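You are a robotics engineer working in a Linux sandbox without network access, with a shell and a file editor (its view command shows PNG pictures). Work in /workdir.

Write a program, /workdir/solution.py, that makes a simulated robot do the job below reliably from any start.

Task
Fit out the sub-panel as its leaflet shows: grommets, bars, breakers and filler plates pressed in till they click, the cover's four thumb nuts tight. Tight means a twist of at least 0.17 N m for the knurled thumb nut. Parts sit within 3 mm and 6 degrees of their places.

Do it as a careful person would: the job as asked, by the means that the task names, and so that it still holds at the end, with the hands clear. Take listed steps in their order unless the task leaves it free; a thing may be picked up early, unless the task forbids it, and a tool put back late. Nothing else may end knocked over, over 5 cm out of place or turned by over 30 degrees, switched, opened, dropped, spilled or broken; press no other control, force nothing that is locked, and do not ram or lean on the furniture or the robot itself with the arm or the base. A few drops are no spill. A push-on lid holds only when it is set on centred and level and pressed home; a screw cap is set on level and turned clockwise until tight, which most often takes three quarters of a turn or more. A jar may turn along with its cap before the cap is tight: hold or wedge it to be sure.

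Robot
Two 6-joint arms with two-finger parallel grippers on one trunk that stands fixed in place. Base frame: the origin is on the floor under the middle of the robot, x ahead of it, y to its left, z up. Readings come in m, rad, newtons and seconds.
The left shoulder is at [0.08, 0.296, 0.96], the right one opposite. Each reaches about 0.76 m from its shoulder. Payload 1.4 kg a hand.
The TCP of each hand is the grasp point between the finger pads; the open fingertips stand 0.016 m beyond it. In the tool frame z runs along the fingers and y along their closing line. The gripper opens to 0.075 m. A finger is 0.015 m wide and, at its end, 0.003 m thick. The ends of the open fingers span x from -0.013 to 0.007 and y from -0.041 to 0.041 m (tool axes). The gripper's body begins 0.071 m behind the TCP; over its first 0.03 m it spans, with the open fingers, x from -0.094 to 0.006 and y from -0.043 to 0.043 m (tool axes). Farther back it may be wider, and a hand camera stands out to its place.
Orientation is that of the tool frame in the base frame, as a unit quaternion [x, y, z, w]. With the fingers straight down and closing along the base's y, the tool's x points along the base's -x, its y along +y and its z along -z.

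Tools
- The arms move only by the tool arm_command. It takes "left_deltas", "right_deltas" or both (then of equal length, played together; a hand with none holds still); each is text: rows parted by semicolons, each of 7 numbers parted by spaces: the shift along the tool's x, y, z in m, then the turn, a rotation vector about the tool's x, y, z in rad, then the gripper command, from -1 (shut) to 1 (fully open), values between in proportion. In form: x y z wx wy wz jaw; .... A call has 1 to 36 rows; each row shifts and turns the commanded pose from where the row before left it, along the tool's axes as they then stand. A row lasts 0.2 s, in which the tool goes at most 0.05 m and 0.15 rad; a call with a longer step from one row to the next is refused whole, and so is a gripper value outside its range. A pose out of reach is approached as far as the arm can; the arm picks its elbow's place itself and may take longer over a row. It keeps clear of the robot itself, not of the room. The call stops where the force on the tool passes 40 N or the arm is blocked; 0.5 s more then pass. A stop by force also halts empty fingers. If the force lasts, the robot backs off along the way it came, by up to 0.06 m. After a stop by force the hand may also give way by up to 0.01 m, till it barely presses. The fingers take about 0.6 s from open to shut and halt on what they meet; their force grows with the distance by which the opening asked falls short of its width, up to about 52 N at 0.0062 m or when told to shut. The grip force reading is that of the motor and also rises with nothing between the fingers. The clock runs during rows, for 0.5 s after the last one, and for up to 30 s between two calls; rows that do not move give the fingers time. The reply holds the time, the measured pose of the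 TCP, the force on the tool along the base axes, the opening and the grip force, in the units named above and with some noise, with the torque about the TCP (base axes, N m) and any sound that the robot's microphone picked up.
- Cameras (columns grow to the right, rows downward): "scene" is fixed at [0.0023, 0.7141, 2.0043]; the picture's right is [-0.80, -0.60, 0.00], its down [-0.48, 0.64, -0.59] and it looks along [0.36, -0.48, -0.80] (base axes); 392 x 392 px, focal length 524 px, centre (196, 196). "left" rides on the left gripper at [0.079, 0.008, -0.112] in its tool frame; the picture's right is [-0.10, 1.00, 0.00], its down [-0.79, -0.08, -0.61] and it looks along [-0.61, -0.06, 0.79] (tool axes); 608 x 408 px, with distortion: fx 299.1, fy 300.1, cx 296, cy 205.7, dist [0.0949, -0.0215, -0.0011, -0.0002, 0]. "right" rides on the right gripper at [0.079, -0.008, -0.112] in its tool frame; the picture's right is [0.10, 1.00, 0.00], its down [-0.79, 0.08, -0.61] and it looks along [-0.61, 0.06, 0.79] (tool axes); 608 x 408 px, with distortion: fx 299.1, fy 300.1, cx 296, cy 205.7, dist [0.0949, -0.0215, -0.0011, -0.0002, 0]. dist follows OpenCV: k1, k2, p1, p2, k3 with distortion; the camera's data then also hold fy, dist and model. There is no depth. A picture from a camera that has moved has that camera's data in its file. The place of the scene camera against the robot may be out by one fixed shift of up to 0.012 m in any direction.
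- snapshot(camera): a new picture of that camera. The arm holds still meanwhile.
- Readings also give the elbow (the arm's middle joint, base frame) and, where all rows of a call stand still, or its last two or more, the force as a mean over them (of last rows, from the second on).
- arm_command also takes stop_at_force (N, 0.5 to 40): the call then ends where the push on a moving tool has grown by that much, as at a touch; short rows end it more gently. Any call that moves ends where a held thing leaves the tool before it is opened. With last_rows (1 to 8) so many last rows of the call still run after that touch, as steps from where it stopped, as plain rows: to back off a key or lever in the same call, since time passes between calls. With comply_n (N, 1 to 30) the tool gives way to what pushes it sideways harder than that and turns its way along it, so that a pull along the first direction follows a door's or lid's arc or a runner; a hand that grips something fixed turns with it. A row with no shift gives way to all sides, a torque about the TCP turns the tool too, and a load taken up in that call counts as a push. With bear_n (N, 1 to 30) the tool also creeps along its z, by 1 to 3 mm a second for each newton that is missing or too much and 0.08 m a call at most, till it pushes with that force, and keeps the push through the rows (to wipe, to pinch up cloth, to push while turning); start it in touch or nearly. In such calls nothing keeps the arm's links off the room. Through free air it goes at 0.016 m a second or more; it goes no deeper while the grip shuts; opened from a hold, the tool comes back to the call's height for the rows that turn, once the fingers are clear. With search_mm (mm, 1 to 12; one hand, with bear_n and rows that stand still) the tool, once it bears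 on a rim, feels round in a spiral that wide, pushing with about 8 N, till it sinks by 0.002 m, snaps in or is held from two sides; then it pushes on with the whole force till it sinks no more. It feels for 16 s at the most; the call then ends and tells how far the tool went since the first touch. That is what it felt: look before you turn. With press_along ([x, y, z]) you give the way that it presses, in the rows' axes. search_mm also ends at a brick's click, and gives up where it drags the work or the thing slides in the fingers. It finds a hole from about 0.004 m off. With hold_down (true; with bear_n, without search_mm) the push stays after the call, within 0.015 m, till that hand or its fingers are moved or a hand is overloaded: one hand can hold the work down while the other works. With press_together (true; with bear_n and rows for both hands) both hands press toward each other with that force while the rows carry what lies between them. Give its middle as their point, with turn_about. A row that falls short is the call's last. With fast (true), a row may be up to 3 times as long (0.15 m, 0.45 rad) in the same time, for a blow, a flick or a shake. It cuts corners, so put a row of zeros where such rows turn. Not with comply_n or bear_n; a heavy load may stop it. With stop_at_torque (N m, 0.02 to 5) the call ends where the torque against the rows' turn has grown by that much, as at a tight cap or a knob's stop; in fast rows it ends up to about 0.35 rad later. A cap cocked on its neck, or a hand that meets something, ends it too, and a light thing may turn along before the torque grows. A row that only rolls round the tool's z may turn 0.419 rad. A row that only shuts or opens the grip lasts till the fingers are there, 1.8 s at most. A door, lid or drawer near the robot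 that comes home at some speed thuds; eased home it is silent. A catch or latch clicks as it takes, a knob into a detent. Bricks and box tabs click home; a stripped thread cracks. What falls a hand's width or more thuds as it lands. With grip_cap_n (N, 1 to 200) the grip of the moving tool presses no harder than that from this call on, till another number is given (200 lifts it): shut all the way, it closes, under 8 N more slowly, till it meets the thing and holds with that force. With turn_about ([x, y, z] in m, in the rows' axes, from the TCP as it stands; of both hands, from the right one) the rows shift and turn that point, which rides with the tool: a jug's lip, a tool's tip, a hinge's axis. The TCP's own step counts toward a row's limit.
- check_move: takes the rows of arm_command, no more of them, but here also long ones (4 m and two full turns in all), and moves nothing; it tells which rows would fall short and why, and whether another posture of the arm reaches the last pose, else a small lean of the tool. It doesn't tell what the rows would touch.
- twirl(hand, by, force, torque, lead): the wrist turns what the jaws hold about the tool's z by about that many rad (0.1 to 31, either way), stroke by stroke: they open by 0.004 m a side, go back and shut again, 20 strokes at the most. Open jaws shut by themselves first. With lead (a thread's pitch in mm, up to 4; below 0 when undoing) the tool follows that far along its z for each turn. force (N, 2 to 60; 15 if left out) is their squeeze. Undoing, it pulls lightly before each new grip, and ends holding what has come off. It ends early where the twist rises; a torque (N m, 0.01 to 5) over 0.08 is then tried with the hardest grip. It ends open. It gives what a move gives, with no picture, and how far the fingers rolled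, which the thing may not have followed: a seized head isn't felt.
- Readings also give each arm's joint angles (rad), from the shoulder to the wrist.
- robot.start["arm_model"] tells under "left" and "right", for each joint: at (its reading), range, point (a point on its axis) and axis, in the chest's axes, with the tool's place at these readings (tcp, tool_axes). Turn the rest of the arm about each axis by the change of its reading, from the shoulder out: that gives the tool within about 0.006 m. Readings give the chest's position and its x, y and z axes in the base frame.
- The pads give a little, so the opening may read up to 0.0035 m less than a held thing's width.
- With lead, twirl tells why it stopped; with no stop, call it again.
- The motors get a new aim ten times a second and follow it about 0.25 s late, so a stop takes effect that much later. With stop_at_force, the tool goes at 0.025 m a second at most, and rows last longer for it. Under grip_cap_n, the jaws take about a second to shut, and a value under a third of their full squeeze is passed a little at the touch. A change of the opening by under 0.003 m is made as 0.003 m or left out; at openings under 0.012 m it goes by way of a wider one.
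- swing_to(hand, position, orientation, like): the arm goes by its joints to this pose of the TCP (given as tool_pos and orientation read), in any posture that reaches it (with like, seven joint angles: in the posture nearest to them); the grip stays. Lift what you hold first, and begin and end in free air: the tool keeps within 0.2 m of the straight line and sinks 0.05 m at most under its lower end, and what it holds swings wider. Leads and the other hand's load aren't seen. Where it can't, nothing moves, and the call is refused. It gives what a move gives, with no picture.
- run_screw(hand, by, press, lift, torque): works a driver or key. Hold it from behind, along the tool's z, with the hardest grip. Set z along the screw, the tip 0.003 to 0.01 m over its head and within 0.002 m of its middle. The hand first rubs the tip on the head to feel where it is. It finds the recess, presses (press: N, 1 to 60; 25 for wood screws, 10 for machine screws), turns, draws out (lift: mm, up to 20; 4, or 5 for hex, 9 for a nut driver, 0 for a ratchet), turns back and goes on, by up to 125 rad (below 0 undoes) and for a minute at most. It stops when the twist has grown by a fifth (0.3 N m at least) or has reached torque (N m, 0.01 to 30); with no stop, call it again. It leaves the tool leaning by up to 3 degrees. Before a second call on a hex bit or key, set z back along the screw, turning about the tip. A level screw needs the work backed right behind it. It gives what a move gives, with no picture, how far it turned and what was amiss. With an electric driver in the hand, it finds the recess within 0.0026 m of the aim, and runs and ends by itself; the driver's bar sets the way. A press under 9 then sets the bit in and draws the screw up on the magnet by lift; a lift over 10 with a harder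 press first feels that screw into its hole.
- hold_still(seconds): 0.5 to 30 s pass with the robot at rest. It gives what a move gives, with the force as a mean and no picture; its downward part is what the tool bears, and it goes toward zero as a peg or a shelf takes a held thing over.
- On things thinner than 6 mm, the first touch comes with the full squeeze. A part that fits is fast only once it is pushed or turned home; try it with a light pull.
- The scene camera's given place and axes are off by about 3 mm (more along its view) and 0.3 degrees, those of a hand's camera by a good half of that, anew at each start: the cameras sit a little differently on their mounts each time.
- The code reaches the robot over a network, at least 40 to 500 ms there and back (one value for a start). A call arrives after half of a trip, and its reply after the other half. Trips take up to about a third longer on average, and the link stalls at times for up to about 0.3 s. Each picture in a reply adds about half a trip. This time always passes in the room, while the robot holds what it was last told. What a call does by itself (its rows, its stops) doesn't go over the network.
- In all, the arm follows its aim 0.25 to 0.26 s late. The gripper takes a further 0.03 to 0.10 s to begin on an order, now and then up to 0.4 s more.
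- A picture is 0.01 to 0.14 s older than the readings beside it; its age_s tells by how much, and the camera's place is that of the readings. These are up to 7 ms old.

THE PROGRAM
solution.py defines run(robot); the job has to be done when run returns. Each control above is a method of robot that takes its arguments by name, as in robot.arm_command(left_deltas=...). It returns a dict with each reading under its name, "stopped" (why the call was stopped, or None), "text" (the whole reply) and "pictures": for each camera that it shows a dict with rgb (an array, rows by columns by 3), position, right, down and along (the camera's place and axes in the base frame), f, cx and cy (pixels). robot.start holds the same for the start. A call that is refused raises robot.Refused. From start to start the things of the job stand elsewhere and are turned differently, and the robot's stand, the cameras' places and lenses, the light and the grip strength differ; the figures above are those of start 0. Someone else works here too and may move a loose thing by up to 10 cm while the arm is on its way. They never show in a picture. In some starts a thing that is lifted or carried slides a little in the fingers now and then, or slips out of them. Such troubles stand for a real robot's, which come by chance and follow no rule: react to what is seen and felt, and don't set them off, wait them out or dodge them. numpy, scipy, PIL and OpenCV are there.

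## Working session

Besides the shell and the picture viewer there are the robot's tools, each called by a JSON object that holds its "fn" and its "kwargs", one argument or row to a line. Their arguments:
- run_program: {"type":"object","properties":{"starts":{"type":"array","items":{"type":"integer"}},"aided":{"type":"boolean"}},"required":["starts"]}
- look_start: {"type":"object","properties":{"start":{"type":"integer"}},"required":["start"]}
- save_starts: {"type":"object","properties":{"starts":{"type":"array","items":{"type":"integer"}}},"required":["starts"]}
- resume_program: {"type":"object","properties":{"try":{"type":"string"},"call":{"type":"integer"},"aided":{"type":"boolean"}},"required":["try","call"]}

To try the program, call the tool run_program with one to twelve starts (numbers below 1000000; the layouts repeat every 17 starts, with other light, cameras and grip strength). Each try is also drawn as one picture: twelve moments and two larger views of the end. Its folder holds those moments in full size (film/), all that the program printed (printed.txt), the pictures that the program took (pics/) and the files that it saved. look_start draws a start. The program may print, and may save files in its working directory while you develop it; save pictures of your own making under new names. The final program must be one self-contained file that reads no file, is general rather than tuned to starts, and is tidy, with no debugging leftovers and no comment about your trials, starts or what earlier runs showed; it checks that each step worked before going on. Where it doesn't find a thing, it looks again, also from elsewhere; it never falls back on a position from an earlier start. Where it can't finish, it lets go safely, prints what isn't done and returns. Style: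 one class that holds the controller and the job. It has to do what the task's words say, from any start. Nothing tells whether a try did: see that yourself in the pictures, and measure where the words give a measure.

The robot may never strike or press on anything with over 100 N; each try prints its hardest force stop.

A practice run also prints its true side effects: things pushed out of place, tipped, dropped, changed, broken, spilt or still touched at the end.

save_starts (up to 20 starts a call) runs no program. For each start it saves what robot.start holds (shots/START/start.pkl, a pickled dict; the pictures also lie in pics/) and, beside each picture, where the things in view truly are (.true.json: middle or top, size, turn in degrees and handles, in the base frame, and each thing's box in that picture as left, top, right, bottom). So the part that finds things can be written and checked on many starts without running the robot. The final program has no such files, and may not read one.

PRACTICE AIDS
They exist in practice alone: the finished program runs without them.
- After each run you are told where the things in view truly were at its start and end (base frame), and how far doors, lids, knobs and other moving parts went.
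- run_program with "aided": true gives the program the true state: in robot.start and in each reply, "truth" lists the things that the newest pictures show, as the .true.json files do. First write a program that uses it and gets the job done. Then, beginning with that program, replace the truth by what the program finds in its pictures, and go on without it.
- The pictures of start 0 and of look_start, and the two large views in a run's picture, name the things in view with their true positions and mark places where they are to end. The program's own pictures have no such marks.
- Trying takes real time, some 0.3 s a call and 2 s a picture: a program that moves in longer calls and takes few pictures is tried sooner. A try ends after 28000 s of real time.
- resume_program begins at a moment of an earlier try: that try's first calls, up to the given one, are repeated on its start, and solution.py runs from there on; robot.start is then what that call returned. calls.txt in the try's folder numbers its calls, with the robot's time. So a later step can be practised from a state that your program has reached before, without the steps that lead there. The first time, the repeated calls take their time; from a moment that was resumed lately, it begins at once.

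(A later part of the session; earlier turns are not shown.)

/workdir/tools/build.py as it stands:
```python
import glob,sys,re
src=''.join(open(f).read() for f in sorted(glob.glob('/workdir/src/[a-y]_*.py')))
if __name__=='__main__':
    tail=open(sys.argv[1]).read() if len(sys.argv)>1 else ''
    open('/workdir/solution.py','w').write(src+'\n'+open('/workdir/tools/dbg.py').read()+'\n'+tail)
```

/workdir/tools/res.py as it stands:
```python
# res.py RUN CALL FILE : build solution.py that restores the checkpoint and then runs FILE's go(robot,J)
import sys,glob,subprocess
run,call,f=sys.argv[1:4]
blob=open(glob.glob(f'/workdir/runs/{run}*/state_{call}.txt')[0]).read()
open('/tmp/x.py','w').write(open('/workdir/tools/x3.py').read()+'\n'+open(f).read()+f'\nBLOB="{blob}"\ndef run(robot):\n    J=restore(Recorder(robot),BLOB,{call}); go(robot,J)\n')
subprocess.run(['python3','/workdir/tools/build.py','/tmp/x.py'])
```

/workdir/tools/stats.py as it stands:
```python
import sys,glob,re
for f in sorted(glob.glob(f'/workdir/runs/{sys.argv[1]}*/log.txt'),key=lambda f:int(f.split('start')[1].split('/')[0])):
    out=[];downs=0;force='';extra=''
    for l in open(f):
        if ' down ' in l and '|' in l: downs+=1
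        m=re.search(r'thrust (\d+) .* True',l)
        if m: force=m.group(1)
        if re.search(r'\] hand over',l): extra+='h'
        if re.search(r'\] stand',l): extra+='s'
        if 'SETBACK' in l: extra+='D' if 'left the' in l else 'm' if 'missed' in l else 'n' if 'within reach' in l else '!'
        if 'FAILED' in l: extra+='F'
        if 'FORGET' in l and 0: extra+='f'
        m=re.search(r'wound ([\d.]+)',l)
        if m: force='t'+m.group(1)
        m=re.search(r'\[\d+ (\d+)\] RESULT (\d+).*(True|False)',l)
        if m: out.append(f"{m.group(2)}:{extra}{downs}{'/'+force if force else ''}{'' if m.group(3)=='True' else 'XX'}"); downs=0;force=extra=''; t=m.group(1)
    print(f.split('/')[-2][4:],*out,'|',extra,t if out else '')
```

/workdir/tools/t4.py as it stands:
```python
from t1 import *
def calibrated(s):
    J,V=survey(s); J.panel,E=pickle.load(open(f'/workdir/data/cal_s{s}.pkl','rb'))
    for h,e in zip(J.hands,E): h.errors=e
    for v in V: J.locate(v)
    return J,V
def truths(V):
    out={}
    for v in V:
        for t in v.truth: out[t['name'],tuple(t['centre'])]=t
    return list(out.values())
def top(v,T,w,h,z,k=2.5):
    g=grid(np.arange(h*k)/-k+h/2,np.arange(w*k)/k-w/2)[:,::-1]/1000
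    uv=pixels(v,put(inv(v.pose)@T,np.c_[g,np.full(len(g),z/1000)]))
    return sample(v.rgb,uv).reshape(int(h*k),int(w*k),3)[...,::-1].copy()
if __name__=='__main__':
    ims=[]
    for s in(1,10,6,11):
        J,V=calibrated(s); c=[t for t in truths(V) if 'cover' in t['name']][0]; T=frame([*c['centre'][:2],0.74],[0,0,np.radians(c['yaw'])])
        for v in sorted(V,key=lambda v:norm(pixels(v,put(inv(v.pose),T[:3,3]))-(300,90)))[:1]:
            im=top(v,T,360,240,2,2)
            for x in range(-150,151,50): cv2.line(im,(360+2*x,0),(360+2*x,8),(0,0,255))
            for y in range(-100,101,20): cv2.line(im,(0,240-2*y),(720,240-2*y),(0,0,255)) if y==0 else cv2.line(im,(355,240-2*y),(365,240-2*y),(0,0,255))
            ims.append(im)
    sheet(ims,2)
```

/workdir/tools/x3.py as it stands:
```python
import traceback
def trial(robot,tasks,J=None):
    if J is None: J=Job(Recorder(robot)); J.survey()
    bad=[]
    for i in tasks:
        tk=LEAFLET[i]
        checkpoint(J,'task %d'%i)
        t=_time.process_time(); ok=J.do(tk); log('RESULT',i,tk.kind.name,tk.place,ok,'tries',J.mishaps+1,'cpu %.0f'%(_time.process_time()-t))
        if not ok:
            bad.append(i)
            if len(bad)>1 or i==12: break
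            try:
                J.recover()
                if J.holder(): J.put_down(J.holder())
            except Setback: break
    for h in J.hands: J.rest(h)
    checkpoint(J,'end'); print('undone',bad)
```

```bash
cd /workdir; cat src/a_geom.py
```

```text
"""Fit out the sub-panel: grommets, bars, breakers, cover, thumb nuts and filler plates.

Everything is found by fitting solid models to the hand cameras' pictures. The panel also serves as the
target on which the arms' readings are calibrated. Poses are 4 x 4 matrices in metres; models are drawn in mm.
"""
from functools import lru_cache
from types import SimpleNamespace as NS

import cv2
import numpy as np
from scipy.spatial import ConvexHull
from scipy.spatial.transform import Rotation

# ---------------------------------------------------------------- poses

X, Y, Z = 0, 1, 2
UP = np.array([0.0, 0.0, 1.0])


def frame(shift=(0, 0, 0), turn=(0, 0, 0)):
    shift, turn = np.broadcast_arrays(np.asarray(shift, float), np.asarray(turn, float))
    T = np.zeros(shift.shape[:-1] + (4, 4))
    T[..., :3, :3] = Rotation.from_rotvec(turn.reshape(-1, 3).copy()).as_matrix().reshape(T[..., :3, :3].shape)
    T[..., :3, 3], T[..., 3, 3] = shift, 1
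    return T


def about(axis, angle):
    angle = np.asarray(angle, float)
    T = np.zeros(angle.shape + (4, 4))
    i, j = (axis + 1) % 3, (axis + 2) % 3
    T[..., axis, axis] = T[..., 3, 3] = 1
    T[..., i, i] = T[..., j, j] = np.cos(angle)
    T[..., j, i] = np.sin(angle)
    T[..., i, j] = -T[..., j, i]
    return T


def inv(T):
    out = np.zeros_like(T)
    out[..., :3, :3] = np.swapaxes(T[..., :3, :3], -1, -2)
    out[..., :3, 3] = -(out[..., :3, :3] @ T[..., :3, 3:])[..., 0]
    out[..., 3, 3] = 1
    return out


def put(T, points):
    """Points (n, 3) carried by one pose or by each of a stack of poses; one point by one pose."""
    points = np.asarray(points, float)
    shift = T[..., :3, 3] if points.ndim == 1 else T[..., None, :3, 3]
    return points @ np.swapaxes(T[..., :3, :3], -1, -2) + shift


def twist(T):
    """A pose as its shift and rotation vector."""
    turn = Rotation.from_matrix(T[..., :3, :3].reshape(-1, 3, 3)).as_rotvec()
    return np.concatenate([T[..., :3, 3], turn.reshape(T.shape[:-2] + (3,))], -1)


def untwist(v):
    return frame(v[..., :3], v[..., 3:])


def flat_poses(rows, height):
    """Level poses from rows of x, y and yaw."""
    T = about(Z, rows[..., 2])
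    T[..., :2, 3], T[..., Z, 3] = rows[..., :2], height
    return T


def lifted(T, height):
    return frame(np.multiply.outer(height, UP)) @ T


def aimed(at, heading, lean, roll=0):
    """A tool pose with the fingers leaning from straight down toward a heading."""
    return frame(at) @ about(Z, heading) @ about(Y, np.pi - lean) @ about(Z, roll)


def norm(v):
    return np.linalg.norm(v, axis=-1)


def grid(*axes):
    return np.stack(np.meshgrid(*axes, indexing='ij'), -1).reshape(-1, len(axes))


def settle_fit(misses, x, trusted):
    """Robust least squares for a nearly linear problem; the first `trusted` misses are never outliers."""
    for _ in range(2):
        r = misses(x)
        J = np.array([misses(x + d) - r for d in 1e-5 * np.eye(len(x))]).T * 1e5
        w = np.ones(len(r))
        for _ in range(8):
            d = -np.linalg.solve(J.T @ (J * w[:, None]), J.T @ (w * r))
            w[trusted:] = 1 / (1 + ((r + J @ d)[trusted:] / 2.5) ** 2)
        x = x + d
    return x


# ---------------------------------------------------------------- the arm

AXES = (Z, Y, Y, Y, X, Z)
JOINTS = [0, 1, 3, 4, 5, 6]
MASSES = ((1, (0, 0, 0.13), 1.2), (2, (-0.04, 0, 0.12), 0.9), (3, (0, 0, 0.04), 0.4), (4, (0, 0, 0.02), 0.4),
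          (5, (0, 0, 0.07), 0.6))


def arm_geometry(model, chest):
    """Links and limits of an arm, with its joints counted from the upright posture."""
    at, axis, point, limits = (np.array(model[key])[JOINTS] for key in ('at', 'axis', 'point', 'range'))
    side = np.sign(axis[0, Z])
    sign, zero = np.array([side, 1, 1, 1, side, side]), np.array([0, 0, 0, 0, np.pi / 2, 0])
    q = (at - zero) * sign
    point = np.vstack([point, model['tcp']]) + chest
    point[4] = point[5] = point[5] + axis[5] * ((point[4] - point[5]) @ axis[5])
    links, T = [], np.eye(4)
    for i in range(7):
        links.append(put(inv(T), point[i]))
        T = T @ frame(links[-1]) @ (about(AXES[i], q[i]) if i < 6 else np.eye(4))
    limits = np.sort((limits - zero[:, None]) * sign[:, None], 1)
    return NS(links=np.array(links), shifts=frame(links), limits=limits, sign=sign, zero=zero)


def link_frames(arm, q):
    T, out = np.eye(4), []
    for i in range(6):
        T = T @ arm.shifts[i] @ about(AXES[i], q[..., i])
        out.append(T)
    return out + [T @ arm.shifts[6]]


def forward(arm, q):
    return link_frames(arm, q)[6]


def inverse(arm, T):
    L, R = arm.links, T[..., :3, :3]
    wrist = T[..., :3, 3] - R @ L[6] - L[0]
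    q0 = np.arctan2(wrist[..., Y], wrist[..., X])
    M = about(Z, -q0)[..., :3, :3] @ R
    pitch = np.arctan2(M[..., 0, 2], M[..., 2, 2]) % (2 * np.pi)
    r = np.hypot(wrist[..., X], wrist[..., Y]) - L[1, X] - L[4, Z] * np.sin(pitch)
    h = wrist[..., Z] - L[1, Z] - L[4, Z] * np.cos(pitch)
    upper, fore = L[2, Z], np.hypot(L[3, X], L[3, Z])
    elbow = np.arccos(((r * r + h * h - upper ** 2 - fore ** 2) / (2 * upper * fore)).clip(-1, 1))
    q1 = np.arctan2(r, h) - np.arctan2(fore * np.sin(elbow), upper + fore * np.cos(elbow))
    q2 = elbow + np.arctan2(-L[3, X], L[3, Z])
    return np.stack([q0, q1, q2, pitch - q1 - q2, -np.arcsin(M[..., 1, 2].clip(-1, 1)),
                     np.arctan2(M[..., 1, 0], M[..., 1, 1])], -1)


def slack(arm, q):
    """How far a posture is from the joints' limits and from a stretched elbow."""
    return np.minimum(np.minimum(q - arm.limits[:, 0], arm.limits[:, 1] - q).min(-1), q[..., 2] - 0.45)


def sag(arm, q):
    """What the joints give under the arm's weight, unseen by the motors."""
    F = link_frames(arm, q)
    torque = np.zeros(q.shape)
    for j in (3, 4):
        for link, centre, mass in MASSES:
            if link >= j:
                lever = F[link][..., :3, :3] @ np.array(centre) + F[link][..., :3, 3] - F[j][..., :3, 3]
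                torque[..., j] -= (np.cross(lever, 9.81 * mass * UP) * F[j][..., :3, AXES[j]]).sum(-1)
    return np.array([0, 0, 0, 0.009, 0, 0]) * torque + np.array([0, 0, 0, 0.002, 0.004, 0]) * np.tanh(torque / 0.1)
```

```bash
cd /workdir; cat src/b_vision.py
```

```text
# ---------------------------------------------------------------- solid models and their fit to pictures

PAINTS = dict(wood=(165, 130, 92), board=(140, 100, 50), steel=(128, 128, 130), black=(48, 45, 42), hole=(40, 28, 16),
              copper=(215, 120, 65), white=(205, 198, 185), metal=(175, 172, 166), green=(40, 120, 50),
              red=(190, 45, 40), blue=(45, 85, 175), brass=(200, 155, 50), yellow=(215, 160, 25), hand=(55, 53, 50))
PAINT = {name: i for i, name in enumerate(PAINTS)}
COLOURS = [PAINT[name] for name in ('green', 'red', 'blue', 'yellow', 'copper')]
TINT = np.log(np.array(list(PAINTS.values()), float) + 20)
OPPONENT = np.array([[1 / 3, 1 / 3, 1 / 3], [0.9, -0.9, 0], [0.45, 0.45, -0.9]])


def solid(paint, corners, step=2.5, edges=True):
    """A convex solid, with marks spread along its edges."""
    pts = np.array(corners, float) / 1000
    hull = ConvexHull(pts)
    planes, face = np.unique(np.round(hull.equations, 6) + 0.0, axis=0, return_inverse=True)
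    marks = []
    for i, neighbours in enumerate(hull.neighbors if edges else []):
        for j in neighbours:
            if i < j and face[i] != face[j]:
                a, b = pts[list(set(hull.simplices[i]) & set(hull.simplices[j]))]
                count = max(1, round(norm(b - a) * 1000 / step))
                for t in (np.arange(count) + 0.5) / count:
                    marks.append([*(a + t * (b - a)), *(b - a) / norm(b - a), *planes[face[i], :3], *planes[face[j], :3]])
    low, high = pts.min(0), pts.max(0)
    return NS(paint=PAINT[paint], planes=planes, pts=pts, faces=pts[hull.simplices], normals=hull.equations[:, :3],
              low=low, high=high, radius=norm(pts - (low + high) / 2).max(), marks=np.array(marks).reshape(-1, 12))


def box(paint, x, y, z, foot=0, top=0, **options):
    """x and y are spans, or lengths about zero; the foot and the top may be chamfered."""
    x, y = [np.array((-v / 2, v / 2) if np.isscalar(v) else v) for v in (x, y)]
    levels = (z[0], foot), (z[0] + foot, 0), (z[1] - top, 0), (z[1], top)
    return solid(paint, np.unique(np.vstack([grid(x + (c, -c), y + (c, -c), [h]) for h, c in levels]), axis=0), **options)


def rod(paint, at, diameter, span, axis=Z, sides=16, **options):
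    angle = (np.arange(sides) + 0.5) * 2 * np.pi / sides
    radius = np.resize(diameter, 2) / 2 / np.cos(np.pi / sides) ** 0.67
    pts = np.array([(at[0] + r * np.cos(a), at[1] + r * np.sin(a), h) for a in angle for r, h in zip(radius, span)])
    return solid(paint, pts[:, {Z: [0, 1, 2], Y: [0, 2, 1]}[axis]], **options)


def shape(solids):
    low, high = np.min([s.low for s in solids], 0), np.max([s.high for s in solids], 0)
    return NS(solids=solids, marks=np.vstack([s.marks for s in solids]), low=low, high=high, corners=grid(*zip(low, high)),
              owner=np.concatenate([np.full(len(s.marks), i) for i, s in enumerate(solids)]),
              mids=np.array([(s.low + s.high) / 2 for s in solids]), radii=np.array([s.radius for s in solids]))


def shell(solids, spacing):
    """Points all over the surface of some solids."""
    pts = [s.pts for s in solids]
    for corners in np.vstack([s.faces for s in solids]):
        n = int(np.ceil(2 * norm(corners - np.roll(corners, 1, 0)).max() / spacing))
        share = grid(np.arange(n + 1), np.arange(n + 1)) / n
        pts.append(corners[0] + share[share.sum(1) <= 1] @ (corners[1:] - corners[0]))
    pts = np.vstack(pts)
    return pts[np.unique(np.round(pts / spacing), axis=0, return_index=True)[1]]


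def gaps(things, pts, far=0.02):
    """How far each point is from the nearest of a list of (shape, pose); below zero inside one."""
    flat = pts.reshape(-1, 3)
    out, low, high = np.full(len(flat), far), flat.min(0, initial=9) - far, flat.max(0, initial=-9) + far
    for model, T in things:
        corners = put(T, model.corners)
        if (corners.min(0) < high).all() and (corners.max(0) > low).all():
            local = put(inv(T), flat)
            near = np.flatnonzero(((local > model.low - far) & (local < model.high + far)).all(1))
            local = local[near].T
            out[near] = np.min([out[near]] + [(s.planes[:, :3] @ local + s.planes[:, 3:]).max(0)
                                              for s in model.solids if s.high[Z] - s.low[Z] > 2e-4], 0)
    return out.reshape(pts.shape[:-1])


def cast(scene, rays):
    """The nearest hit of each camera ray on a list of (shape, pose in the camera's frame)."""
    n = len(rays)
    hit = NS(depth=np.full(n, 9.0), thing=np.full(n, -1), solid=np.full(n, -1), paint=np.full(n, -1),
             normal=np.zeros((n, 3)))
    length2 = (rays ** 2).sum(1)
    for k, (model, T) in enumerate(scene):
        eye, local = -T[:3, 3] @ T[:3, :3], rays @ T[:3, :3]
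        rel = model.mids - eye
        near = (rel ** 2).sum(1)[:, None] - np.maximum(rel @ local.T, 0) ** 2 / length2 < model.radii[:, None] ** 2
        for i in np.flatnonzero(near.any(1)):
            s, idx = model.solids[i], np.flatnonzero(near[i])
            slope = s.planes[:, :3] @ local[idx].T + 1e-12
            t = -(s.planes[:, :3] @ eye + s.planes[:, 3])[:, None] / slope
            enter = np.where(slope < 0, t, -9)
            first = enter.max(0)
            ok = (first < np.where(slope > 0, t, 9).min(0)) & (first > 0) & (first < hit.depth[idx])
            if ok.any():
                idx = idx[ok]
                hit.depth[idx], hit.thing[idx], hit.solid[idx], hit.paint[idx] = first[ok], k, i, s.paint
                hit.normal[idx] = s.planes[enter[:, ok].argmax(0), :3] @ T[:3, :3].T
    return hit


def develop(picture):
    """A picture freed of its distortion, with the camera's pose as it was read."""
    (h, w), f, centre = picture['rgb'].shape[:2], picture['f'], np.array([picture['cx'], picture['cy']])
    lens = np.array([[f, 0, centre[0]], [0, picture.get('fy', f), centre[1]], [0, 0, 1]])
    f *= 1.06
    ideal = np.array([[f, 0, centre[0]], [0, f, centre[1]], [0, 0, 1]])
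    distortion = np.array(picture.get('dist', np.zeros(5)), float)
    mx, my = cv2.initUndistortRectifyMap(lens, distortion, None, ideal, (w, h), cv2.CV_32FC1)
    rgb = cv2.remap(picture['rgb'].astype(np.float32), mx, my, cv2.INTER_CUBIC, borderMode=cv2.BORDER_REPLICATE)
    axes = Rotation.from_matrix(np.array([picture[key] for key in ('right', 'down', 'along')]).T)
    return NS(log=np.log(cv2.GaussianBlur(rgb.clip(0, 255), (0, 0), 0.8) + 20), f=f, centre=centre, size=np.array([w, h]),
              rgb=rgb.clip(0, 255).astype(np.uint8),  #dbg
              valid=(mx > 1) & (mx < w - 2) & (my > 3) & (my < h - 2), read=frame(picture['position'], axes.as_rotvec()))


def pixels(view, P):
    return P[..., :2] / np.maximum(P[..., 2:], 1e-3) * view.f + view.centre


def rays_at(view, uv):
    return np.c_[(uv - view.centre) / view.f, np.ones(len(uv))]


def sample(image, uv):
    flat = np.asarray(uv, np.float32).reshape(-1, 2)
    where = np.vstack([flat, np.zeros((256 - len(flat) % 256, 2), np.float32)]).reshape(-1, 256, 2)
    out = cv2.remap(image, where, None, cv2.INTER_LINEAR, borderMode=cv2.BORDER_REPLICATE)
    return out.reshape(-1, *image.shape[2:])[:len(flat)].reshape(*uv.shape[:-1], *image.shape[2:])


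def outline(view, model, T, others=()):
    """The edge marks of a model that the camera can see, with the colour step expected across each."""
    m, R = model.marks, T[:3, :3]
    P = put(T, m[:, :3])
    front_a, front_b = (m[:, 6:9] @ R.T * P).sum(1) < 0, (m[:, 9:] @ R.T * P).sum(1) < 0
    smooth = (m[:, 6:9] * m[:, 9:]).sum(1) > 0.85
    uv = pixels(view, P)
    inside = (P[:, Z] > 0.02) & (uv > 3).all(1) & (uv < view.size - 4).all(1)
    idx = np.flatnonzero(np.where(smooth, front_a != front_b, front_a | front_b) & inside)
    idx = idx[view.valid[uv[idx, 1].astype(int), uv[idx, 0].astype(int)]]
    P, uv = P[idx], uv[idx]
    along = pixels(view, P + m[idx, 3:6] @ R.T * 1e-3) - uv
    span = norm(along) + 1e-9
    normal = along[:, ::-1] * (-1, 1) / span[:, None]
    hit = cast([(model, T), *others], rays_at(view, np.vstack([uv + normal * d for d in (-0.15, 0.15, -2, 2)])))
    thing, owner, depth, paint, face = (a.reshape(4, len(idx), *a.shape[1:])
                                        for a in (hit.thing, hit.solid, hit.depth, hit.paint, hit.normal))
    before = depth < P[:, Z] - 0.002
    own = ((thing[:2] == 0) & (owner[:2] == model.owner[idx]) & (np.abs(depth[:2] - P[:, Z]) < 0.002)).any(0)
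    covered = before[:2].any(0) | ((thing[2:] != 0) & before[2:]).any(0)
    differs = (paint[2] != paint[3]) | ((face[2] * face[3]).sum(1) < 0.8) | (np.abs(depth[2] - depth[3]) > 0.012)
    clean = (paint[0] == paint[2]) & (paint[1] == paint[3])
    keep = own & ~covered & differs & clean & (span > 0.25e-3 * view.f / P[:, Z])
    step = np.where((paint[2:] >= 0).all(0)[:, None], TINT[paint[3]] - TINT[paint[2]], 0) @ OPPONENT.T
    return NS(idx=idx[keep], pts=m[idx[keep], :3], normal=normal[keep], step=step[keep], uv=uv[keep])


def matches(view, marks, uv, reach):
    """For each mark: how far across its edge the picture's edge lies, and how sure that is."""
    t = np.arange(-reach - 1.5, reach + 1.6, 0.5)
    profile = sample(view.log, uv[:, None] + marks.normal[:, None] * t[:, None]) @ OPPONENT.T
    slope, t = profile[:, 2:] - profile[:, :-2], t[1:-1]
    size = norm(marks.step)[:, None]
    signed = np.maximum((slope * (marks.step / (size + 1e-9))[:, None]).sum(2), 0)
    r = np.where(size > 0.45, signed, np.abs(slope[..., 0]))
    peak = (r[:, 1:-1] >= r[:, :-2]) & (r[:, 1:-1] > r[:, 2:])
    merit = peak * np.sqrt(r[:, 1:-1]) * np.exp(-0.5 * (t[1:-1] / (0.8 * reach)) ** 2)
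    k, found = merit.argmax(1) + 1, merit.max(1) > 0
    a, b, c = (r[np.arange(len(k)), k + d] for d in (-1, 0, 1))
    offset = t[k] + 0.25 * (a - c) / np.minimum(a - 2 * b + c, -1e-6)
    return found * offset, found * b ** 2 / (b ** 2 + 0.04 ** 2)


def jacobian(view, T, marks):
    """Pixels across each edge per small shift and turn of the model in its own axes."""
    P = put(T, marks.pts)
    g = np.c_[marks.normal, -(marks.normal * P[:, :2]).sum(1) / P[:, Z]] * (view.f / P[:, 2:]) @ T[:3, :3]
    return np.c_[g, np.cross(marks.pts, g)]


def fit(view, model, T, others=(), prior=None, reaches=(8, 5, 3, 2, 1.5), centre=None):
    """Draw a model's pose in the camera's frame onto the picture's edges; None if too little of it shows."""
    prior = stiffness(0.02, 0.2) if prior is None else prior
    back = inv(T if centre is None else centre)
    for reach in reaches:
        marks = outline(view, model, T, others)
        if len(marks.idx) < 10:
            return None
        for _ in range(3):
            offset, sure = matches(view, marks, pixels(view, put(T, marks.pts)), reach)
            J, away, d = jacobian(view, T, marks), twist(back @ T), np.zeros(6)
            for scale in (reach, reach / 2, reach / 3):
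                w = sure / (1 + ((offset - J @ d) / scale) ** 2) ** 2 / 4
                info = J.T @ (J * w[:, None])
                d = np.linalg.solve(info + prior, J.T @ (w * offset) - prior @ away)
            T = T @ untwist(d)
    good = sure * np.exp(-0.5 * ((offset - J @ d) / 0.7) ** 2)
    return NS(T=T, info=info, score=good.mean(), count=len(good), marks=marks, good=good)


def stiffness(shift, turn, at=np.eye(4)):
    """The information matrix of a pose that is known to within these spreads at a frame that it carries."""
    carry = np.kron(np.eye(2), at[:3, :3].T) @ np.block([[np.eye(3), np.cross(at[:3, 3], np.eye(3))], [np.zeros((3, 3)), np.eye(3)]])
    return carry.T @ np.diag(1 / np.r_[np.resize(shift, 3), np.resize(turn, 3)] ** 2) @ carry


# Lightness, warmth and greenness of each paint against the table's wood, and their spreads.
LOOKS = dict(wood=((-0.05, 0, 0), (0.22, 0.06, 0.015)), board=((-0.34, 0.12, 0.02), (0.2, 0.07, 0.017)),
             steel=((-0.1, -0.33, -0.025), (0.34, 0.08, 0.013)), black=((-0.55, -0.32, -0.022), (0.42, 0.1, 0.013)),
             hole=((-1.3, 0.1, -0.01), (0.25, 0.15, 0.035)), copper=((-0.1, 0.35, -0.06), (0.35, 0.18, 0.035)),
             white=((0.35, -0.28, -0.013), (0.22, 0.07, 0.012)), metal=((0.2, -0.33, -0.02), (0.28, 0.07, 0.012)),
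             green=((-0.35, -0.36, 0.35), (0.45, 0.13, 0.11)), red=((-0.2, 0.42, -0.35), (0.45, 0.26, 0.11)),
             blue=((-0.15, -0.97, -0.08), (0.4, 0.25, 0.035)), brass=((0, 0.37, 0.16), (0.4, 0.12, 0.05)),
             yellow=((0, 0.55, 0.23), (0.27, 0.22, 0.08)), hand=((-0.8, -0.2, -0.02), (0.25, 0.09, 0.015)))
COARSE = 2


def coarse_pixels(view):
    return grid(np.arange(0, view.size[1], COARSE), np.arange(0, view.size[0], COARSE))[:, ::-1].astype(float)


def rate_paints(view):
    """How well each paint suits each pixel of a coarse grid; the table in the picture sets the white balance."""
    features = view.log[::COARSE, ::COARSE] @ np.array([[1 / 3, 1, -0.5], [1 / 3, 0, 1], [1 / 3, -1, -0.5]])
    rays = rays_at(view, coarse_pixels(view)) @ view.pose[:3, :3].T
    spot = view.pose[:3, 3] + rays * ((TABLE_Z - view.pose[Z, 3]) / np.minimum(rays[:, 2:], -1e-3))
    near = (np.abs(spot[:, :2] - (0.45, 0)) < (0.3, 0.55)).all(1).reshape(features.shape[:2])
    seen = features[near & view.valid[::COARSE, ::COARSE]]
    wood = np.array([4.9, 0.38, 0.03])
    for spread in ((1, 0.12, 0.05), (1, 0.1, 0.04), (0.5, 0.08, 0.03), (0.5, 0.06, 0.02), (0.4, 0.05, 0.02)):
        w = np.exp(-0.5 * (((seen - wood) / spread) ** 2).sum(1))
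        wood = (w @ seen + wood) / (w.sum() + 1)
    view.features, view.wood = features - wood, wood  #dbg
    mean, spread = np.array([LOOKS[name] for name in PAINTS], np.float32).transpose(1, 0, 2)
    off = (((features - wood).astype(np.float32)[..., None, :] - mean) / spread) ** 2
    suits = -2.5 * np.log1p(off.sum(-1) / 4) - 0.3 * np.log(spread.prod(1))
    return np.maximum(suits - suits.max(-1, keepdims=True), -4)


def speckles(model, count):
    """Points spread over a model's open surface: place, normal, paint and the area that each stands for."""
    random, rows = np.random.default_rng(0), []
    areas = [norm(np.cross(s.faces[:, 1] - s.faces[:, 0], s.faces[:, 2] - s.faces[:, 0])) / 2 for s in model.solids]
    worth = [4 if s.paint in COLOURS else 1 for s in model.solids]
    for s, area, k in zip(model.solids, areas, worth):
        n = int(np.ceil(count * k * area.sum() / sum(a.sum() for a in areas)))
        which = np.searchsorted(np.cumsum(area) / area.sum(), (np.arange(n) + 0.5) / n)
        pts = np.einsum('nk,nki->ni', random.dirichlet((1, 1, 1), n), s.faces[which])
        above = pts + s.normals[which] * 4e-4
        free = np.all([(above @ o.planes[:, :3].T + o.planes[:, 3]).max(1) > 0 for o in model.solids], 0)
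        rows.append(np.c_[pts, s.normals[which], np.full(n, s.paint), np.full(n, area.sum() / n)][free])
    return np.vstack(rows)


def explain(view, scene, afresh=True):
    """Note on a view's coarse grid the paint and depth that the known things (shape, pose) account for."""
    size = view.suits.shape[:2]
    if afresh:
        view.depth, view.paint = 9.0 * view.valid[::COARSE, ::COARSE], np.zeros(size, int)
        view.depth[[0, -1]] = view.depth[:, [0, -1]] = 0
        view.gain = view.suits - view.suits[..., :1]
    for model, T in scene:
        T = inv(view.pose) @ T
        corners = put(T, model.corners)
        uv = pixels(view, corners) / COARSE if corners[:, Z].min() > 0.01 else np.array([(0, 0), view.size])
        (u0, v0), (u1, v1) = (np.clip(limit, 0, size[::-1]).astype(int) for limit in (uv.min(0), uv.max(0) + 2))
        v, u = grid(np.arange(v0, v1), np.arange(u0, u1)).T
        hit = cast([(model, T)], rays_at(view, np.c_[u, v] * COARSE))
        near = (hit.thing >= 0) & (hit.depth < view.depth[v, u])
        v, u, paint = v[near], u[near], hit.paint[near]
        view.depth[v, u], view.paint[v, u] = hit.depth[near], paint
        view.gain[v, u] = view.suits[v, u] - view.suits[v, u, paint][:, None]


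def gains(view, dots, poses):
    """For each pose: how much better the picture is explained with the thing there, and the pixels seen."""
    T = (inv(view.pose) @ poses).astype(np.float32)
    dots = dots.astype(np.float32)
    P = T[:, :3, :3] @ dots[:, :3].T + T[:, :3, 3:]
    facing = -(np.einsum('nji,nj->ni', T[:, :3, :3], T[:, :3, 3]) @ dots[:, 3:6].T + (dots[:, :3] * dots[:, 3:6]).sum(1))
    depth = np.maximum(P[:, Z], 0.01)
    u, v = (((P[:, i] / depth * view.f + view.centre[i]) / COARSE + 0.5).clip(0, view.depth.shape[1 - i] - 1).astype(int)
            for i in (X, Y))
    area = np.maximum(facing, 0) * dots[:, 7] * view.f ** 2 / depth ** 3 * (depth < view.depth[v, u] + 0.003)
    return (area * view.gain[v, u, dots[:, 6].astype(int)]).sum(1), area.sum(1)


def edge_gains(view, marks, poses, blur):
    """For each pose in the camera's frame: how much of the expected edges the picture shows there."""
    soft = cv2.GaussianBlur(view.log, (0, 0), blur) @ OPPONENT.T.astype(np.float32)
    use = np.arange(len(marks.idx))[::len(marks.idx) // 200 + 1]
    size, uv = norm(marks.step[use]), pixels(view, put(poses, marks.pts[use]))
    step = sample(soft, uv + blur * marks.normal[use]) - sample(soft, uv - blur * marks.normal[use])
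    agree = np.where(size > 0.45, (step * marks.step[use]).sum(-1) / (size + 1e-9), np.abs(step[..., 0]))
    return np.sqrt((agree * sample(view.valid.astype(np.float32), uv)).clip(0, 0.25)).sum(-1) / max(len(use), 1)


def seek(view, model, T, others, prior):
    """Like fit, for a pose that may be as far off as the prior allows: the best of several starts."""
    marks, random = outline(view, model, T, others), np.random.default_rng(0)
    if len(marks.idx) < 10:
        return None
    spread = np.linalg.cholesky(np.linalg.inv(prior))
    draws = random.normal(size=(1500, 6))
    for blur, size in ((3, 0.3), (2, 0.12), (1.2, 0)):
        merit = edge_gains(view, marks, T @ untwist(draws @ spread.T), blur) - 0.002 * (draws ** 2).sum(1)
        spots, best = pixels(view, put(T @ untwist(draws @ spread.T), marks.pts[::len(marks.pts) // 8])), []
        for _ in range(12 if size else 3):
            best.append(merit.argmax())
            merit[norm(spots - spots[best[-1]]).mean(1) < 1.2 * blur + 1] = -9
        draws = (draws[best][:, None] + size * random.normal(size=(len(best), 60 if size else 1, 6))).reshape(-1, 6)
    fits = [fit(view, model, start, others, prior, (4, 2.5, 1.5, 1.5), T) for start in [T, *(T @ untwist(draws @ spread.T))]]
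    return max(filter(None, fits), key=lambda found: found.score * found.count ** 0.3, default=None)
```

```bash
cd /workdir; python3 tools/stats.py 032; echo 'def go(robot,J): trial(robot,[0,1,2],J)' > /tmp/g.py; python3 tools/res.py 032_start8 41 /tmp/g.py
```

```text
start6 0:1/18 1:s3/12 2:s!!!3/18 3:h1/18 4:h5/18 5:h1/24 6:1/24 7:h1/18 8:mh1/18 9:F8/18 10:hh1/12 11:nnnnn!n0XX 12:nhh1 13:1/t6.1 14:1/t6.2 15:1/t6.1 16:n1/t6.2 17:nFs10/18 18:nn!nnnn0XX |  3753
start8 0:5/18 1:5/12 2:7/12 3:3/12 4:mh1/18 5:mmms1/18 6:s1/18 7:h1/18 8:hh2/18 9:1/18 10:h1/12 11:hh2/18 12:1 13:1/t6.1 14:!5/t6.8 15:!!!!!!!0XX 16:1/t7.0 17:s1/18 18:s2/24 |  3597
start10 0:7/12 1:3/12 2:2/18 3:h1/24 4:s1/18 5:h1/24 6:h1/24 7:h1/18 8:nnhh1/12 9:hh1/24 10:hhssss!sssss!ssss!sDnsn!1XX 11:nnFFF!hhF36XX |  3697
start11 0:5/12 1:2/12 2:4/18 3:Dh1/12 4:mh1/18 5:s1/24 6:1/18 7:1/12 8:hhDnnn!nn0XX 9:1/18 10:h1/18 11:s1/12 12:hhFFFFFFF63XX |  3444
```

{"fn": "resume_program", "kwargs": {
  "try": "032_start8",
  "call": 41
}}

```text
start 8: the program ran to its end; ended at 336 s after 107 calls; force stops 0; side effects: none; picture: runs/033_start8/film.png
truly, at the start (base frame, m): panel cover middle [0.425, -0.414, 0.751], turned 172.0 degrees; cable grommet middle [0.394, 0.187, 0.75], turned -28.0 degrees; cable grommet middle [0.273, 0.123, 0.75], turned -82.0 degrees; cable grommet middle [0.353, -0.231, 0.75], turned 169.0 degrees; neutral bar middle [0.339, 0.216, 0.751], turned -76.0 degrees; ground bar middle [0.598, 0.468, 0.748], turned 138.0 degrees; twenty amp breaker middle [0.453, 0.377, 0.752], turned 87.0 degrees; fifteen amp breaker middle [0.601, 0.233, 0.752], turned -102.0 degrees; fifteen amp breaker middle [0.575, 0.352, 0.752], turned 169.0 degrees; twenty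 amp breaker middle [0.416, 0.456, 0.777], turned 63.0 degrees; fifteen amp breaker middle [0.477, 0.178, 0.777], turned -84.0 degrees; twenty amp breaker middle [0.313, 0.433, 0.752], turned -12.0 degrees; thirty amp breaker middle [0.454, 0.274, 0.766], turned -38.0 degrees; knurled thumb nut middle [0.293, 0.062, 0.747], turned -58.0 degrees; knurled thumb nut middle [0.321, -0.096, 0.747], turned -54.0 degrees; knurled thumb nut middle [0.292, -0.025, 0.747], turned 90.0 degrees
truly, at the end (base frame, m): panel cover middle [0.425, -0.414, 0.751], turned 172.0 degrees; cable grommet middle [0.551, -0.105, 0.764], turned -55.0 degrees; cable grommet middle [0.551, 0.045, 0.764], turned 38.0 degrees; cable grommet middle [0.551, -0.03, 0.764], turned 118.0 degrees; neutral bar middle [0.339, 0.216, 0.751], turned -76.0 degrees; ground bar middle [0.598, 0.468, 0.748], turned 138.0 degrees; twenty amp breaker middle [0.453, 0.377, 0.752], turned 87.0 degrees; fifteen amp breaker middle [0.601, 0.233, 0.752], turned -102.0 degrees; fifteen amp breaker middle [0.575, 0.352, 0.752], turned 169.0 degrees; twenty amp breaker middle [0.416, 0.456, 0.777], turned 63.0 degrees; fifteen amp breaker middle [0.477, 0.178, 0.777], turned -84.0 degrees; twenty amp breaker middle [0.313, 0.433, 0.752], turned -12.0 degrees; thirty amp breaker middle [0.454, 0.274, 0.766], turned -38.0 degrees; knurled thumb nut middle [0.293, 0.062, 0.747], turned -58.0 degrees; knurled thumb nut middle [0.321, -0.096, 0.747], turned -54.0 degrees; knurled thumb nut middle [0.292, -0.025, 0.747], turned 90.0 degrees
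undone []
```

```bash
cd /workdir; tools/seg 033 0 999 'view\|panel\|travel\|recheck\|held\|local' | head -70
```

```text
41 CHECKPOINT 41 task 0
41 seat left depth 0 value 0.60
41 CHECKPOINT 41 brought
46 settle 1.1/1 1.7/2 0.3/0 [0.1 -0.3 0.3]
48 settle 0.7/0 [0.2 0.6 0.2]
48 settle 0.7/0 [0.2 0.6 0.]
54 down 6 1.1 3.3 9.0 | 0.6 2.0 9.4 |
55 wiggled [-2.5 -0.3 9.2]
59 settle 3.0/0 2.1/-1 1.0/-2 [-0.5 0.8 -1.7]
65 down 6 1.3 2.5 9.7 | 0.6 -0.1 9.6 |
66 wiggled [-0.1 -3.9 2.5]
67 thrust 14 [-0.2 0.6 3.3] [0.1 -0. 0.2] False
68 reply: snap 
68 thrust 20 [-0.2 -0.1 1.1] [0. 0.1 0.2] True
70 RESULT 0 grommet hole 1 True tries 1 cpu 2
70 CHECKPOINT 70 task 1
70 pick grommet right depth 0 value 0.90 then seat [0.356 -0.227 0.751]
75 settle 0.9/-1 [-0.9 0.2 -0.6]
76 settle 0.8/-2 [-0.8 0.2 -1.5]
77 closed 25.1 of 27.0 51.3
79 seat right depth 0 value 0.94
79 CHECKPOINT 79 brought
87 settle 1.5/-0 1.7/0 1.3/-1 3.6/-4 1.8/-3 0.7/0 [0.4 -0.6 0.3]
90 settle 1.8/1 0.5/1 [-0.1 -0.5 0.8]
90 settle 0.5/0 [-0.1 -0.5 0.]
96 down 6 -1.2 2.2 9.8 | -1.0 0.9 9.4 |
97 wiggled [-3.8 -2.4 9.8]
101 settle 6.2/0 1.0/-1 0.9/-1 [-0.8 0.5 -0.9]
106 down 5 -1.0 3.0 9.9 | 1.0 -1.4 9.2 |
107 wiggled [-0.5 -2.1 1.6]
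108 reply: snap 
108 thrust 14 [-0.1 -0. 0.5] [0.5 0.1 0.1] True
110 RESULT 1 grommet hole 2 True tries 1 cpu 3
110 CHECKPOINT 110 task 2
110 pick grommet left depth 0 value 0.53 then seat [0.391 0.191 0.751]
115 settle 1.4/-0 [-0.8 -1.2 -0.3]
116 settle 0.5/0 [-0.5 0.1 0.2]
117 closed 24.6 of 27.0 50.6
119 seat left depth 0 value 0.30
119 CHECKPOINT 119 brought
123 settle 2.1/3 0.1/1 [0.1 -0. 0.9]
133 settle 1.8/-2 3.0/-2 2.0/-2 2.1/-1 1.9/2 2.2/2 2.1/2 2.0/-1 [0.4 2.1 -1.5]
138 settle 2.2/0 1.9/-1 1.6/-0 1.5/-0 1.5/1 [-0.1 1.9 -1.1]
143 down 5 -1.1 0.7 8.6 | -0.2 0.9 9.4 |
144 wiggled [-1.6 -2.4 2.1]
145 reply: snap 
145 thrust 14 [-0.4 0. 1.1] [0.1 0.1 -0.3] True
147 RESULT 2 grommet hole 3 True tries 1 cpu 3
148 CHECKPOINT 148 end
```

```bash
cd /workdir; for r in 6 8 10 11; do grep RESULT runs/032_start$r/log.txt | awk '{s+=$NF; printf "%s ", $NF} END {print " total", s}'; head -40 runs/032_start$r/log.txt | grep -m1 CHECKPOINT; done; nproc; free -m; ps aux --sort=-rss | head -5; du -sh runs; df -h . | tail -1
```

```text
3 15 8 4 6 5 8 5 34 14 32 45 17 6 5 6 12 19 29  total 273
[24 25] CHECKPOINT 24 task 0
4 4 6 4 6 15 50 5 41 46 27 27 3 7 8 10 6 8 4  total 281
[33 86] CHECKPOINT 33 task 0
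6 3 3 4 6 7 33 3 75 132 535 39  total 846
5 3 5 6 7 7 7 2 62 8 6 20 41  total 179
[33 76] CHECKPOINT 33 task 0
2
               total        used        free      shared  buff/cache   available
Mem:            3984         323        3687          13         194        3661
Swap:              0           0           0
USER       PID %CPU %MEM    VSZ   RSS TTY      STAT START   TIME COMMAND
root         1  0.3  0.3  65944 13796 ?        S<Ll Dec28   1:29 /process_api --firecracker-init --addr 0.0.0.0:2024 --max-ws-buffer-size 32768 --block-local-connections --log-vsock-port 5002 --control-vsock-port 5001 --listen-vsock-port 2024 --tcp-readiness-only --auth-required
agent      433  0.0  0.1   6004  4920 ?        Ss   Dec28   0:00 bash /dev/fd/3
agent     7762  0.0  0.1   7112  4224 ?        R    06:25   0:00 ps aux --sort=-rss
1.9G	runs
/dev/vda        252G  3.4G   78G   5% /
```

```bash
cd /workdir; for r in 6 8 10 11; do echo == $r; grep -h 'SETBACK' runs/032_start$r/log.txt | grep -v 'within reach' | sed 's/^\[\([0-9]*\) [0-9]*\]/\1/' | cut -c1-130; done; cat tools/p1.py; cat tools/t10.py; ls data | head -50 | tr '\n' ' '
```

```text
== 6
194 SETBACK hole 3 row 1 (row 1: the arm can't take that pose from this posture; short by 0.0 m and 0.052 rad)
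197 SETBACK hole 3 row 18 (row 18: the arm would meet the other arm; short by 0.022 m and 0.035 rad)
199 SETBACK hole 3 row 1 (row 1: the arm would meet the other arm; short by 0.006 m and 0.017 rad)
614 SETBACK slot 6 the fingers missed the part
1102 SETBACK slot 8 row 28 (row 28: the arm would meet the robot's body; short by 0.008 m and 0.105 rad)
1952 SETBACK slot 10 row 15 (row 15: the arm would meet the robot's body; short by 0.009 m and 0.0 rad)
== 8
445 SETBACK the green seat the fingers missed the part
509 SETBACK slots 1 and 2 the fingers missed the part
527 SETBACK slots 1 and 2 the fingers missed the part
546 SETBACK slots 1 and 2 the fingers missed the part
1427 SETBACK stud 2 the nut is not between the fingers
1494 SETBACK stud 3 row 4 steps farther than a row can; nothing moved
1494 SETBACK stud 3 row 4 steps farther than a row can; nothing moved
1494 SETBACK stud 3 row 4 steps farther than a row can; nothing moved
1494 SETBACK stud 3 row 4 steps farther than a row can; nothing moved
1494 SETBACK stud 3 row 4 steps farther than a row can; nothing moved
1494 SETBACK stud 3 row 4 steps farther than a row can; nothing moved
1494 SETBACK stud 3 row 4 steps farther than a row can; nothing moved
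== 10
899 SETBACK slot 7 the part was not brought to its seat
979 SETBACK slot 7 the part was not brought to its seat
1099 SETBACK slot 7 row 20 steps farther than a row can; nothing moved
1101 SETBACK slot 7 stopped in row 13 (left hand): the held thing left the tool; the commanded pose is now the measured one
1158 SETBACK slot 7 row 22 (row 22: the arm would meet the other arm; short by 0.019 m and 0.035 rad)
1747 SETBACK slot 8 there is no place to lay the part
== 11
261 SETBACK the white seat stopped in row 7 (left hand): the held thing left the tool; the commanded pose is now the measured one
323 SETBACK the green seat the fingers missed the part
571 SETBACK slot 6 stopped in row 1 (right hand): the held thing left the tool; the commanded pose is now the measured one
654 SETBACK slot 6 row 23 (row 23: the arm would meet the other arm; short by 0.011 m and 0.035 rad)
from t4 import *
def loaded(s):
    J=Job(NS(start=pickle.load(open(f'/workdir/shots/{s}/start.pkl','rb')))); J.panel,E=pickle.load(open(f'/workdir/data/cal_s{s}.pkl','rb'))
    for h,e in zip(J.hands,E): h.errors=e
    J.parts=[NS(kind=KINDS[n],pose=T) for n,T in pickle.load(open(f'/workdir/data/parts_s{s}.pkl','rb'))]
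    J.area=ConvexHull(np.vstack([put(T,m.corners)[:,:2] for m,T in J.scene()[1:]])).equations
    return J
if __name__=='__main__':
  for n in KINDS: t=time.time(); g=grips_of(n); print(n,len(g.tool),g.seats.sum(),'%.1f'%(time.time()-t),end='; ')
  print()
  for s in eval(sys.argv[1]):
    J=loaded(s); done=[]; line=[]; t=time.time()
    for tk in LEAFLET:
        c=[p for p in J.parts if p.kind is tk.kind and not any(p is d for d in done)]
        if not c: J.parts.append(NS(kind=tk.kind,pose=J.panel@tk.seat)); done.append(J.parts[-1]); line.append('--'); continue
        for depth in range(3):
            b=max([J.best_pick(p,tk,depth) for p in c],key=lambda b:b.value)
            if b.value>0.3*0.4**depth: break
        p=b.part if b.value else c[0]
        line.append('%s:%s'%(tk.kind.name[:3].strip(),'%s%d%s%02d'%(b.hand.name[0],depth,b.step.how[:3][-1],b.value*99) if b.value else 'FAIL(%.2f)'%max(J.ease(h,p.pose@spins(p.kind),grips_of(p.kind.name),J.obstacles(p)).max() for h in J.hands for p in c)))
        p.pose=J.panel@tk.seat; done.append(p)
    print(s,'%.0fs'%(time.time()-t),*line,flush=True)
from t5 import *
def compare(J,TR):
    A=np.array([put(p.pose,p.kind.middle) for p in J.parts]); B=np.array([t['centre'] for t in TR]); M=np.eye(2); o=np.zeros(2)
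    for it in range(3):
        d=norm((A[:,None,:2]@M+o)-B[None,:,:2]); j=d.argmin(0); ok=d.min(0)<0.025/(1+it*0.6); a,b=A[j[ok],:2],B[ok,:2]
        u,_,vt=np.linalg.svd((a-a.mean(0)).T@(b-b.mean(0))); M=u@vt; o=b.mean(0)-a.mean(0)@M
    out=[];err=[]
    for t,jj,dd in zip(TR,j,d.min(0)):
        p=J.parts[jj]; tilt=np.degrees(np.arccos(p.pose[2,2].clip(-1,1))); k=tkind(t)
        dy=(np.degrees(twist(p.pose)[5])-t['yaw']+180/max(1,k.turns))%(360/max(1,k.turns))-180/max(1,k.turns) if t['tilt']<5 and k.turns else 0
        if dd>0.006 or p.kind is not k or abs(tilt-t['tilt'])>10 or abs(dy)>5: out.append(f"BAD {k.name} {t['centre']} tilt {t['tilt']} -> "+(f"{p.kind.name} d={dd*1000:.0f} tilt {tilt:.0f} dyaw {dy:.0f} sc {p.score:.2f}" if dd<0.02 else 'none'))
        else: err.append(dd*1000)
    return out,err
if __name__=='__main__':
  for s in eval(sys.argv[1]):
    J,V=calibrated(s); t=time.time()
    for v in V: v.suits=rate_paints(v)
    J.find_parts(V); out,err=compare(J,truths(V))
    print(s,'%.0fs'%(time.time()-t),len(J.parts),'err %.1f %.1f'%(np.mean(err),np.max(err)),[k.name for k in KINDS.values() if J.missing(k)],*['%s %.2f/%.0f'%(f[0].name[-5:],min([p.score for p in J.parts if p.kind in f],default=0),min([p.merit for p in J.parts if p.kind in f],default=0)) for f in FAMILIES])
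    for o in out[:4]: print('    ',o)
    pickle.dump([(p.kind.name,p.pose) for p in J.parts],open(f'/workdir/data/parts_s{s}.pkl','wb'))
body.pkl cal1.pkl cal2.pkl cal_s0.pkl cal_s1.pkl cal_s10.pkl cal_s11.pkl cal_s12.pkl cal_s13.pkl cal_s14.pkl cal_s15.pkl cal_s16.pkl cal_s2.pkl cal_s3.pkl cal_s4.pkl cal_s5.pkl cal_s6.pkl cal_s7.pkl cal_s8.pkl cal_s9.pkl parts_s0.pkl parts_s1.pkl parts_s10.pkl parts_s11.pkl parts_s12.pkl parts_s13.pkl parts_s14.pkl parts_s15.pkl parts_s16.pkl parts_s2.pkl parts_s3.pkl parts_s4.pkl parts_s5.pkl parts_s6.pkl parts_s7.pkl parts_s8.pkl parts_s9.pkl s0 s1 s10 s11 s12 s13 s14 s15 s16 s2 s3 s4 s5 
```

```bash
cd /workdir; python3 - <<'E'
import cv2,numpy as np
ims=[cv2.imread(f'shots/{s}/pics/000_scene.png') for s in (0,1,6,7,13,16)]
print([i is None for i in ims])
cv2.imwrite('/tmp/m.png',np.vstack([np.hstack(ims[:3]),np.hstack(ims[3:])]))
E
cat tools/t4.py tools/t5.py | head -50
```

```text
[False, False, False, False, False, False]
from t1 import *
def calibrated(s):
    J,V=survey(s); J.panel,E=pickle.load(open(f'/workdir/data/cal_s{s}.pkl','rb'))
    for h,e in zip(J.hands,E): h.errors=e
    for v in V: J.locate(v)
    return J,V
def truths(V):
    out={}
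    for v in V:
        for t in v.truth: out[t['name'],tuple(t['centre'])]=t
    return list(out.values())
def top(v,T,w,h,z,k=2.5):
    g=grid(np.arange(h*k)/-k+h/2,np.arange(w*k)/k-w/2)[:,::-1]/1000
    uv=pixels(v,put(inv(v.pose)@T,np.c_[g,np.full(len(g),z/1000)]))
    return sample(v.rgb,uv).reshape(int(h*k),int(w*k),3)[...,::-1].copy()
if __name__=='__main__':
    ims=[]
    for s in(1,10,6,11):
        J,V=calibrated(s); c=[t for t in truths(V) if 'cover' in t['name']][0]; T=frame([*c['centre'][:2],0.74],[0,0,np.radians(c['yaw'])])
        for v in sorted(V,key=lambda v:norm(pixels(v,put(inv(v.pose),T[:3,3]))-(300,90)))[:1]:
            im=top(v,T,360,240,2,2)
            for x in range(-150,151,50): cv2.line(im,(360+2*x,0),(360+2*x,8),(0,0,255))
            for y in range(-100,101,20): cv2.line(im,(0,240-2*y),(720,240-2*y),(0,0,255)) if y==0 else cv2.line(im,(355,240-2*y),(365,240-2*y),(0,0,255))
            ims.append(im)
    sheet(ims,2)
from t4 import *
NAMES={'panel cover':'cover','cable grommet':'grommet','thirty amp breaker':'30 A breaker','twenty amp breaker':'20 A breaker','fifteen amp breaker':'15 A breaker','knurled thumb nut':'thumb nut'}
def tkind(t): return KINDS[NAMES.get(t['name'],t['name'])]
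if __name__=='__main__':
  items=[]
  for s in range(int(sys.argv[1]),17,2):
    J,V=calibrated(s); TR=truths(V)
    for v in V: v.suits=rate_paints(v); explain(v,[(TABLE,frame((0,0,TABLE_Z))),(PANEL,J.panel)])
    for t in TR:
        k=tkind(t); rests=[0] if t['tilt']<20 else range(1,len(k.rests))
        for i,v in enumerate(V):
            c=put(inv(v.pose),np.array(t['centre'])); uv=pixels(v,c)
            if c[2]<0.05 or norm(c)>0.5 or (uv<20).any() or (uv>v.size-20).any() or not v.valid[int(uv[1]),int(uv[0])]: continue
            yaws=np.radians(t['yaw']+np.array([0] if t['tilt']<20 else [0,90,180,270]))
            g=flat_poses(grid(t['centre'][0]+np.arange(-.018,.0181,.003),t['centre'][1]+np.arange(-.018,.0181,.003),yaws),TABLE_Z)
            P=np.concatenate([g@k.rests[r] for r in rests]); G,A=gains(v,k.dots,P); b=G.argmax()
            others=[(PANEL,inv(v.pose)@J.panel),(TABLE,inv(v.pose)@frame((0,0,TABLE_Z)))]
            T=inv(v.pose)@P[b]
            f=fit(v,k.model,T,others,stiffness(0.006,(0.03,0.03,0.03)),reaches=(5,3,2,1.5))
            if f: items.append(NS(s=s,i=i,kind=k.name,T=f.T,score=f.score,count=f.count,gain=G[b],area=A[b],truth=t,world=v.pose@f.T,hand=v.hand.name,cam=v.pose,rest=rests[b//len(g)]))
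  pickle.dump(items,open(f'/tmp/it{sys.argv[1]}.pkl','wb'))
```

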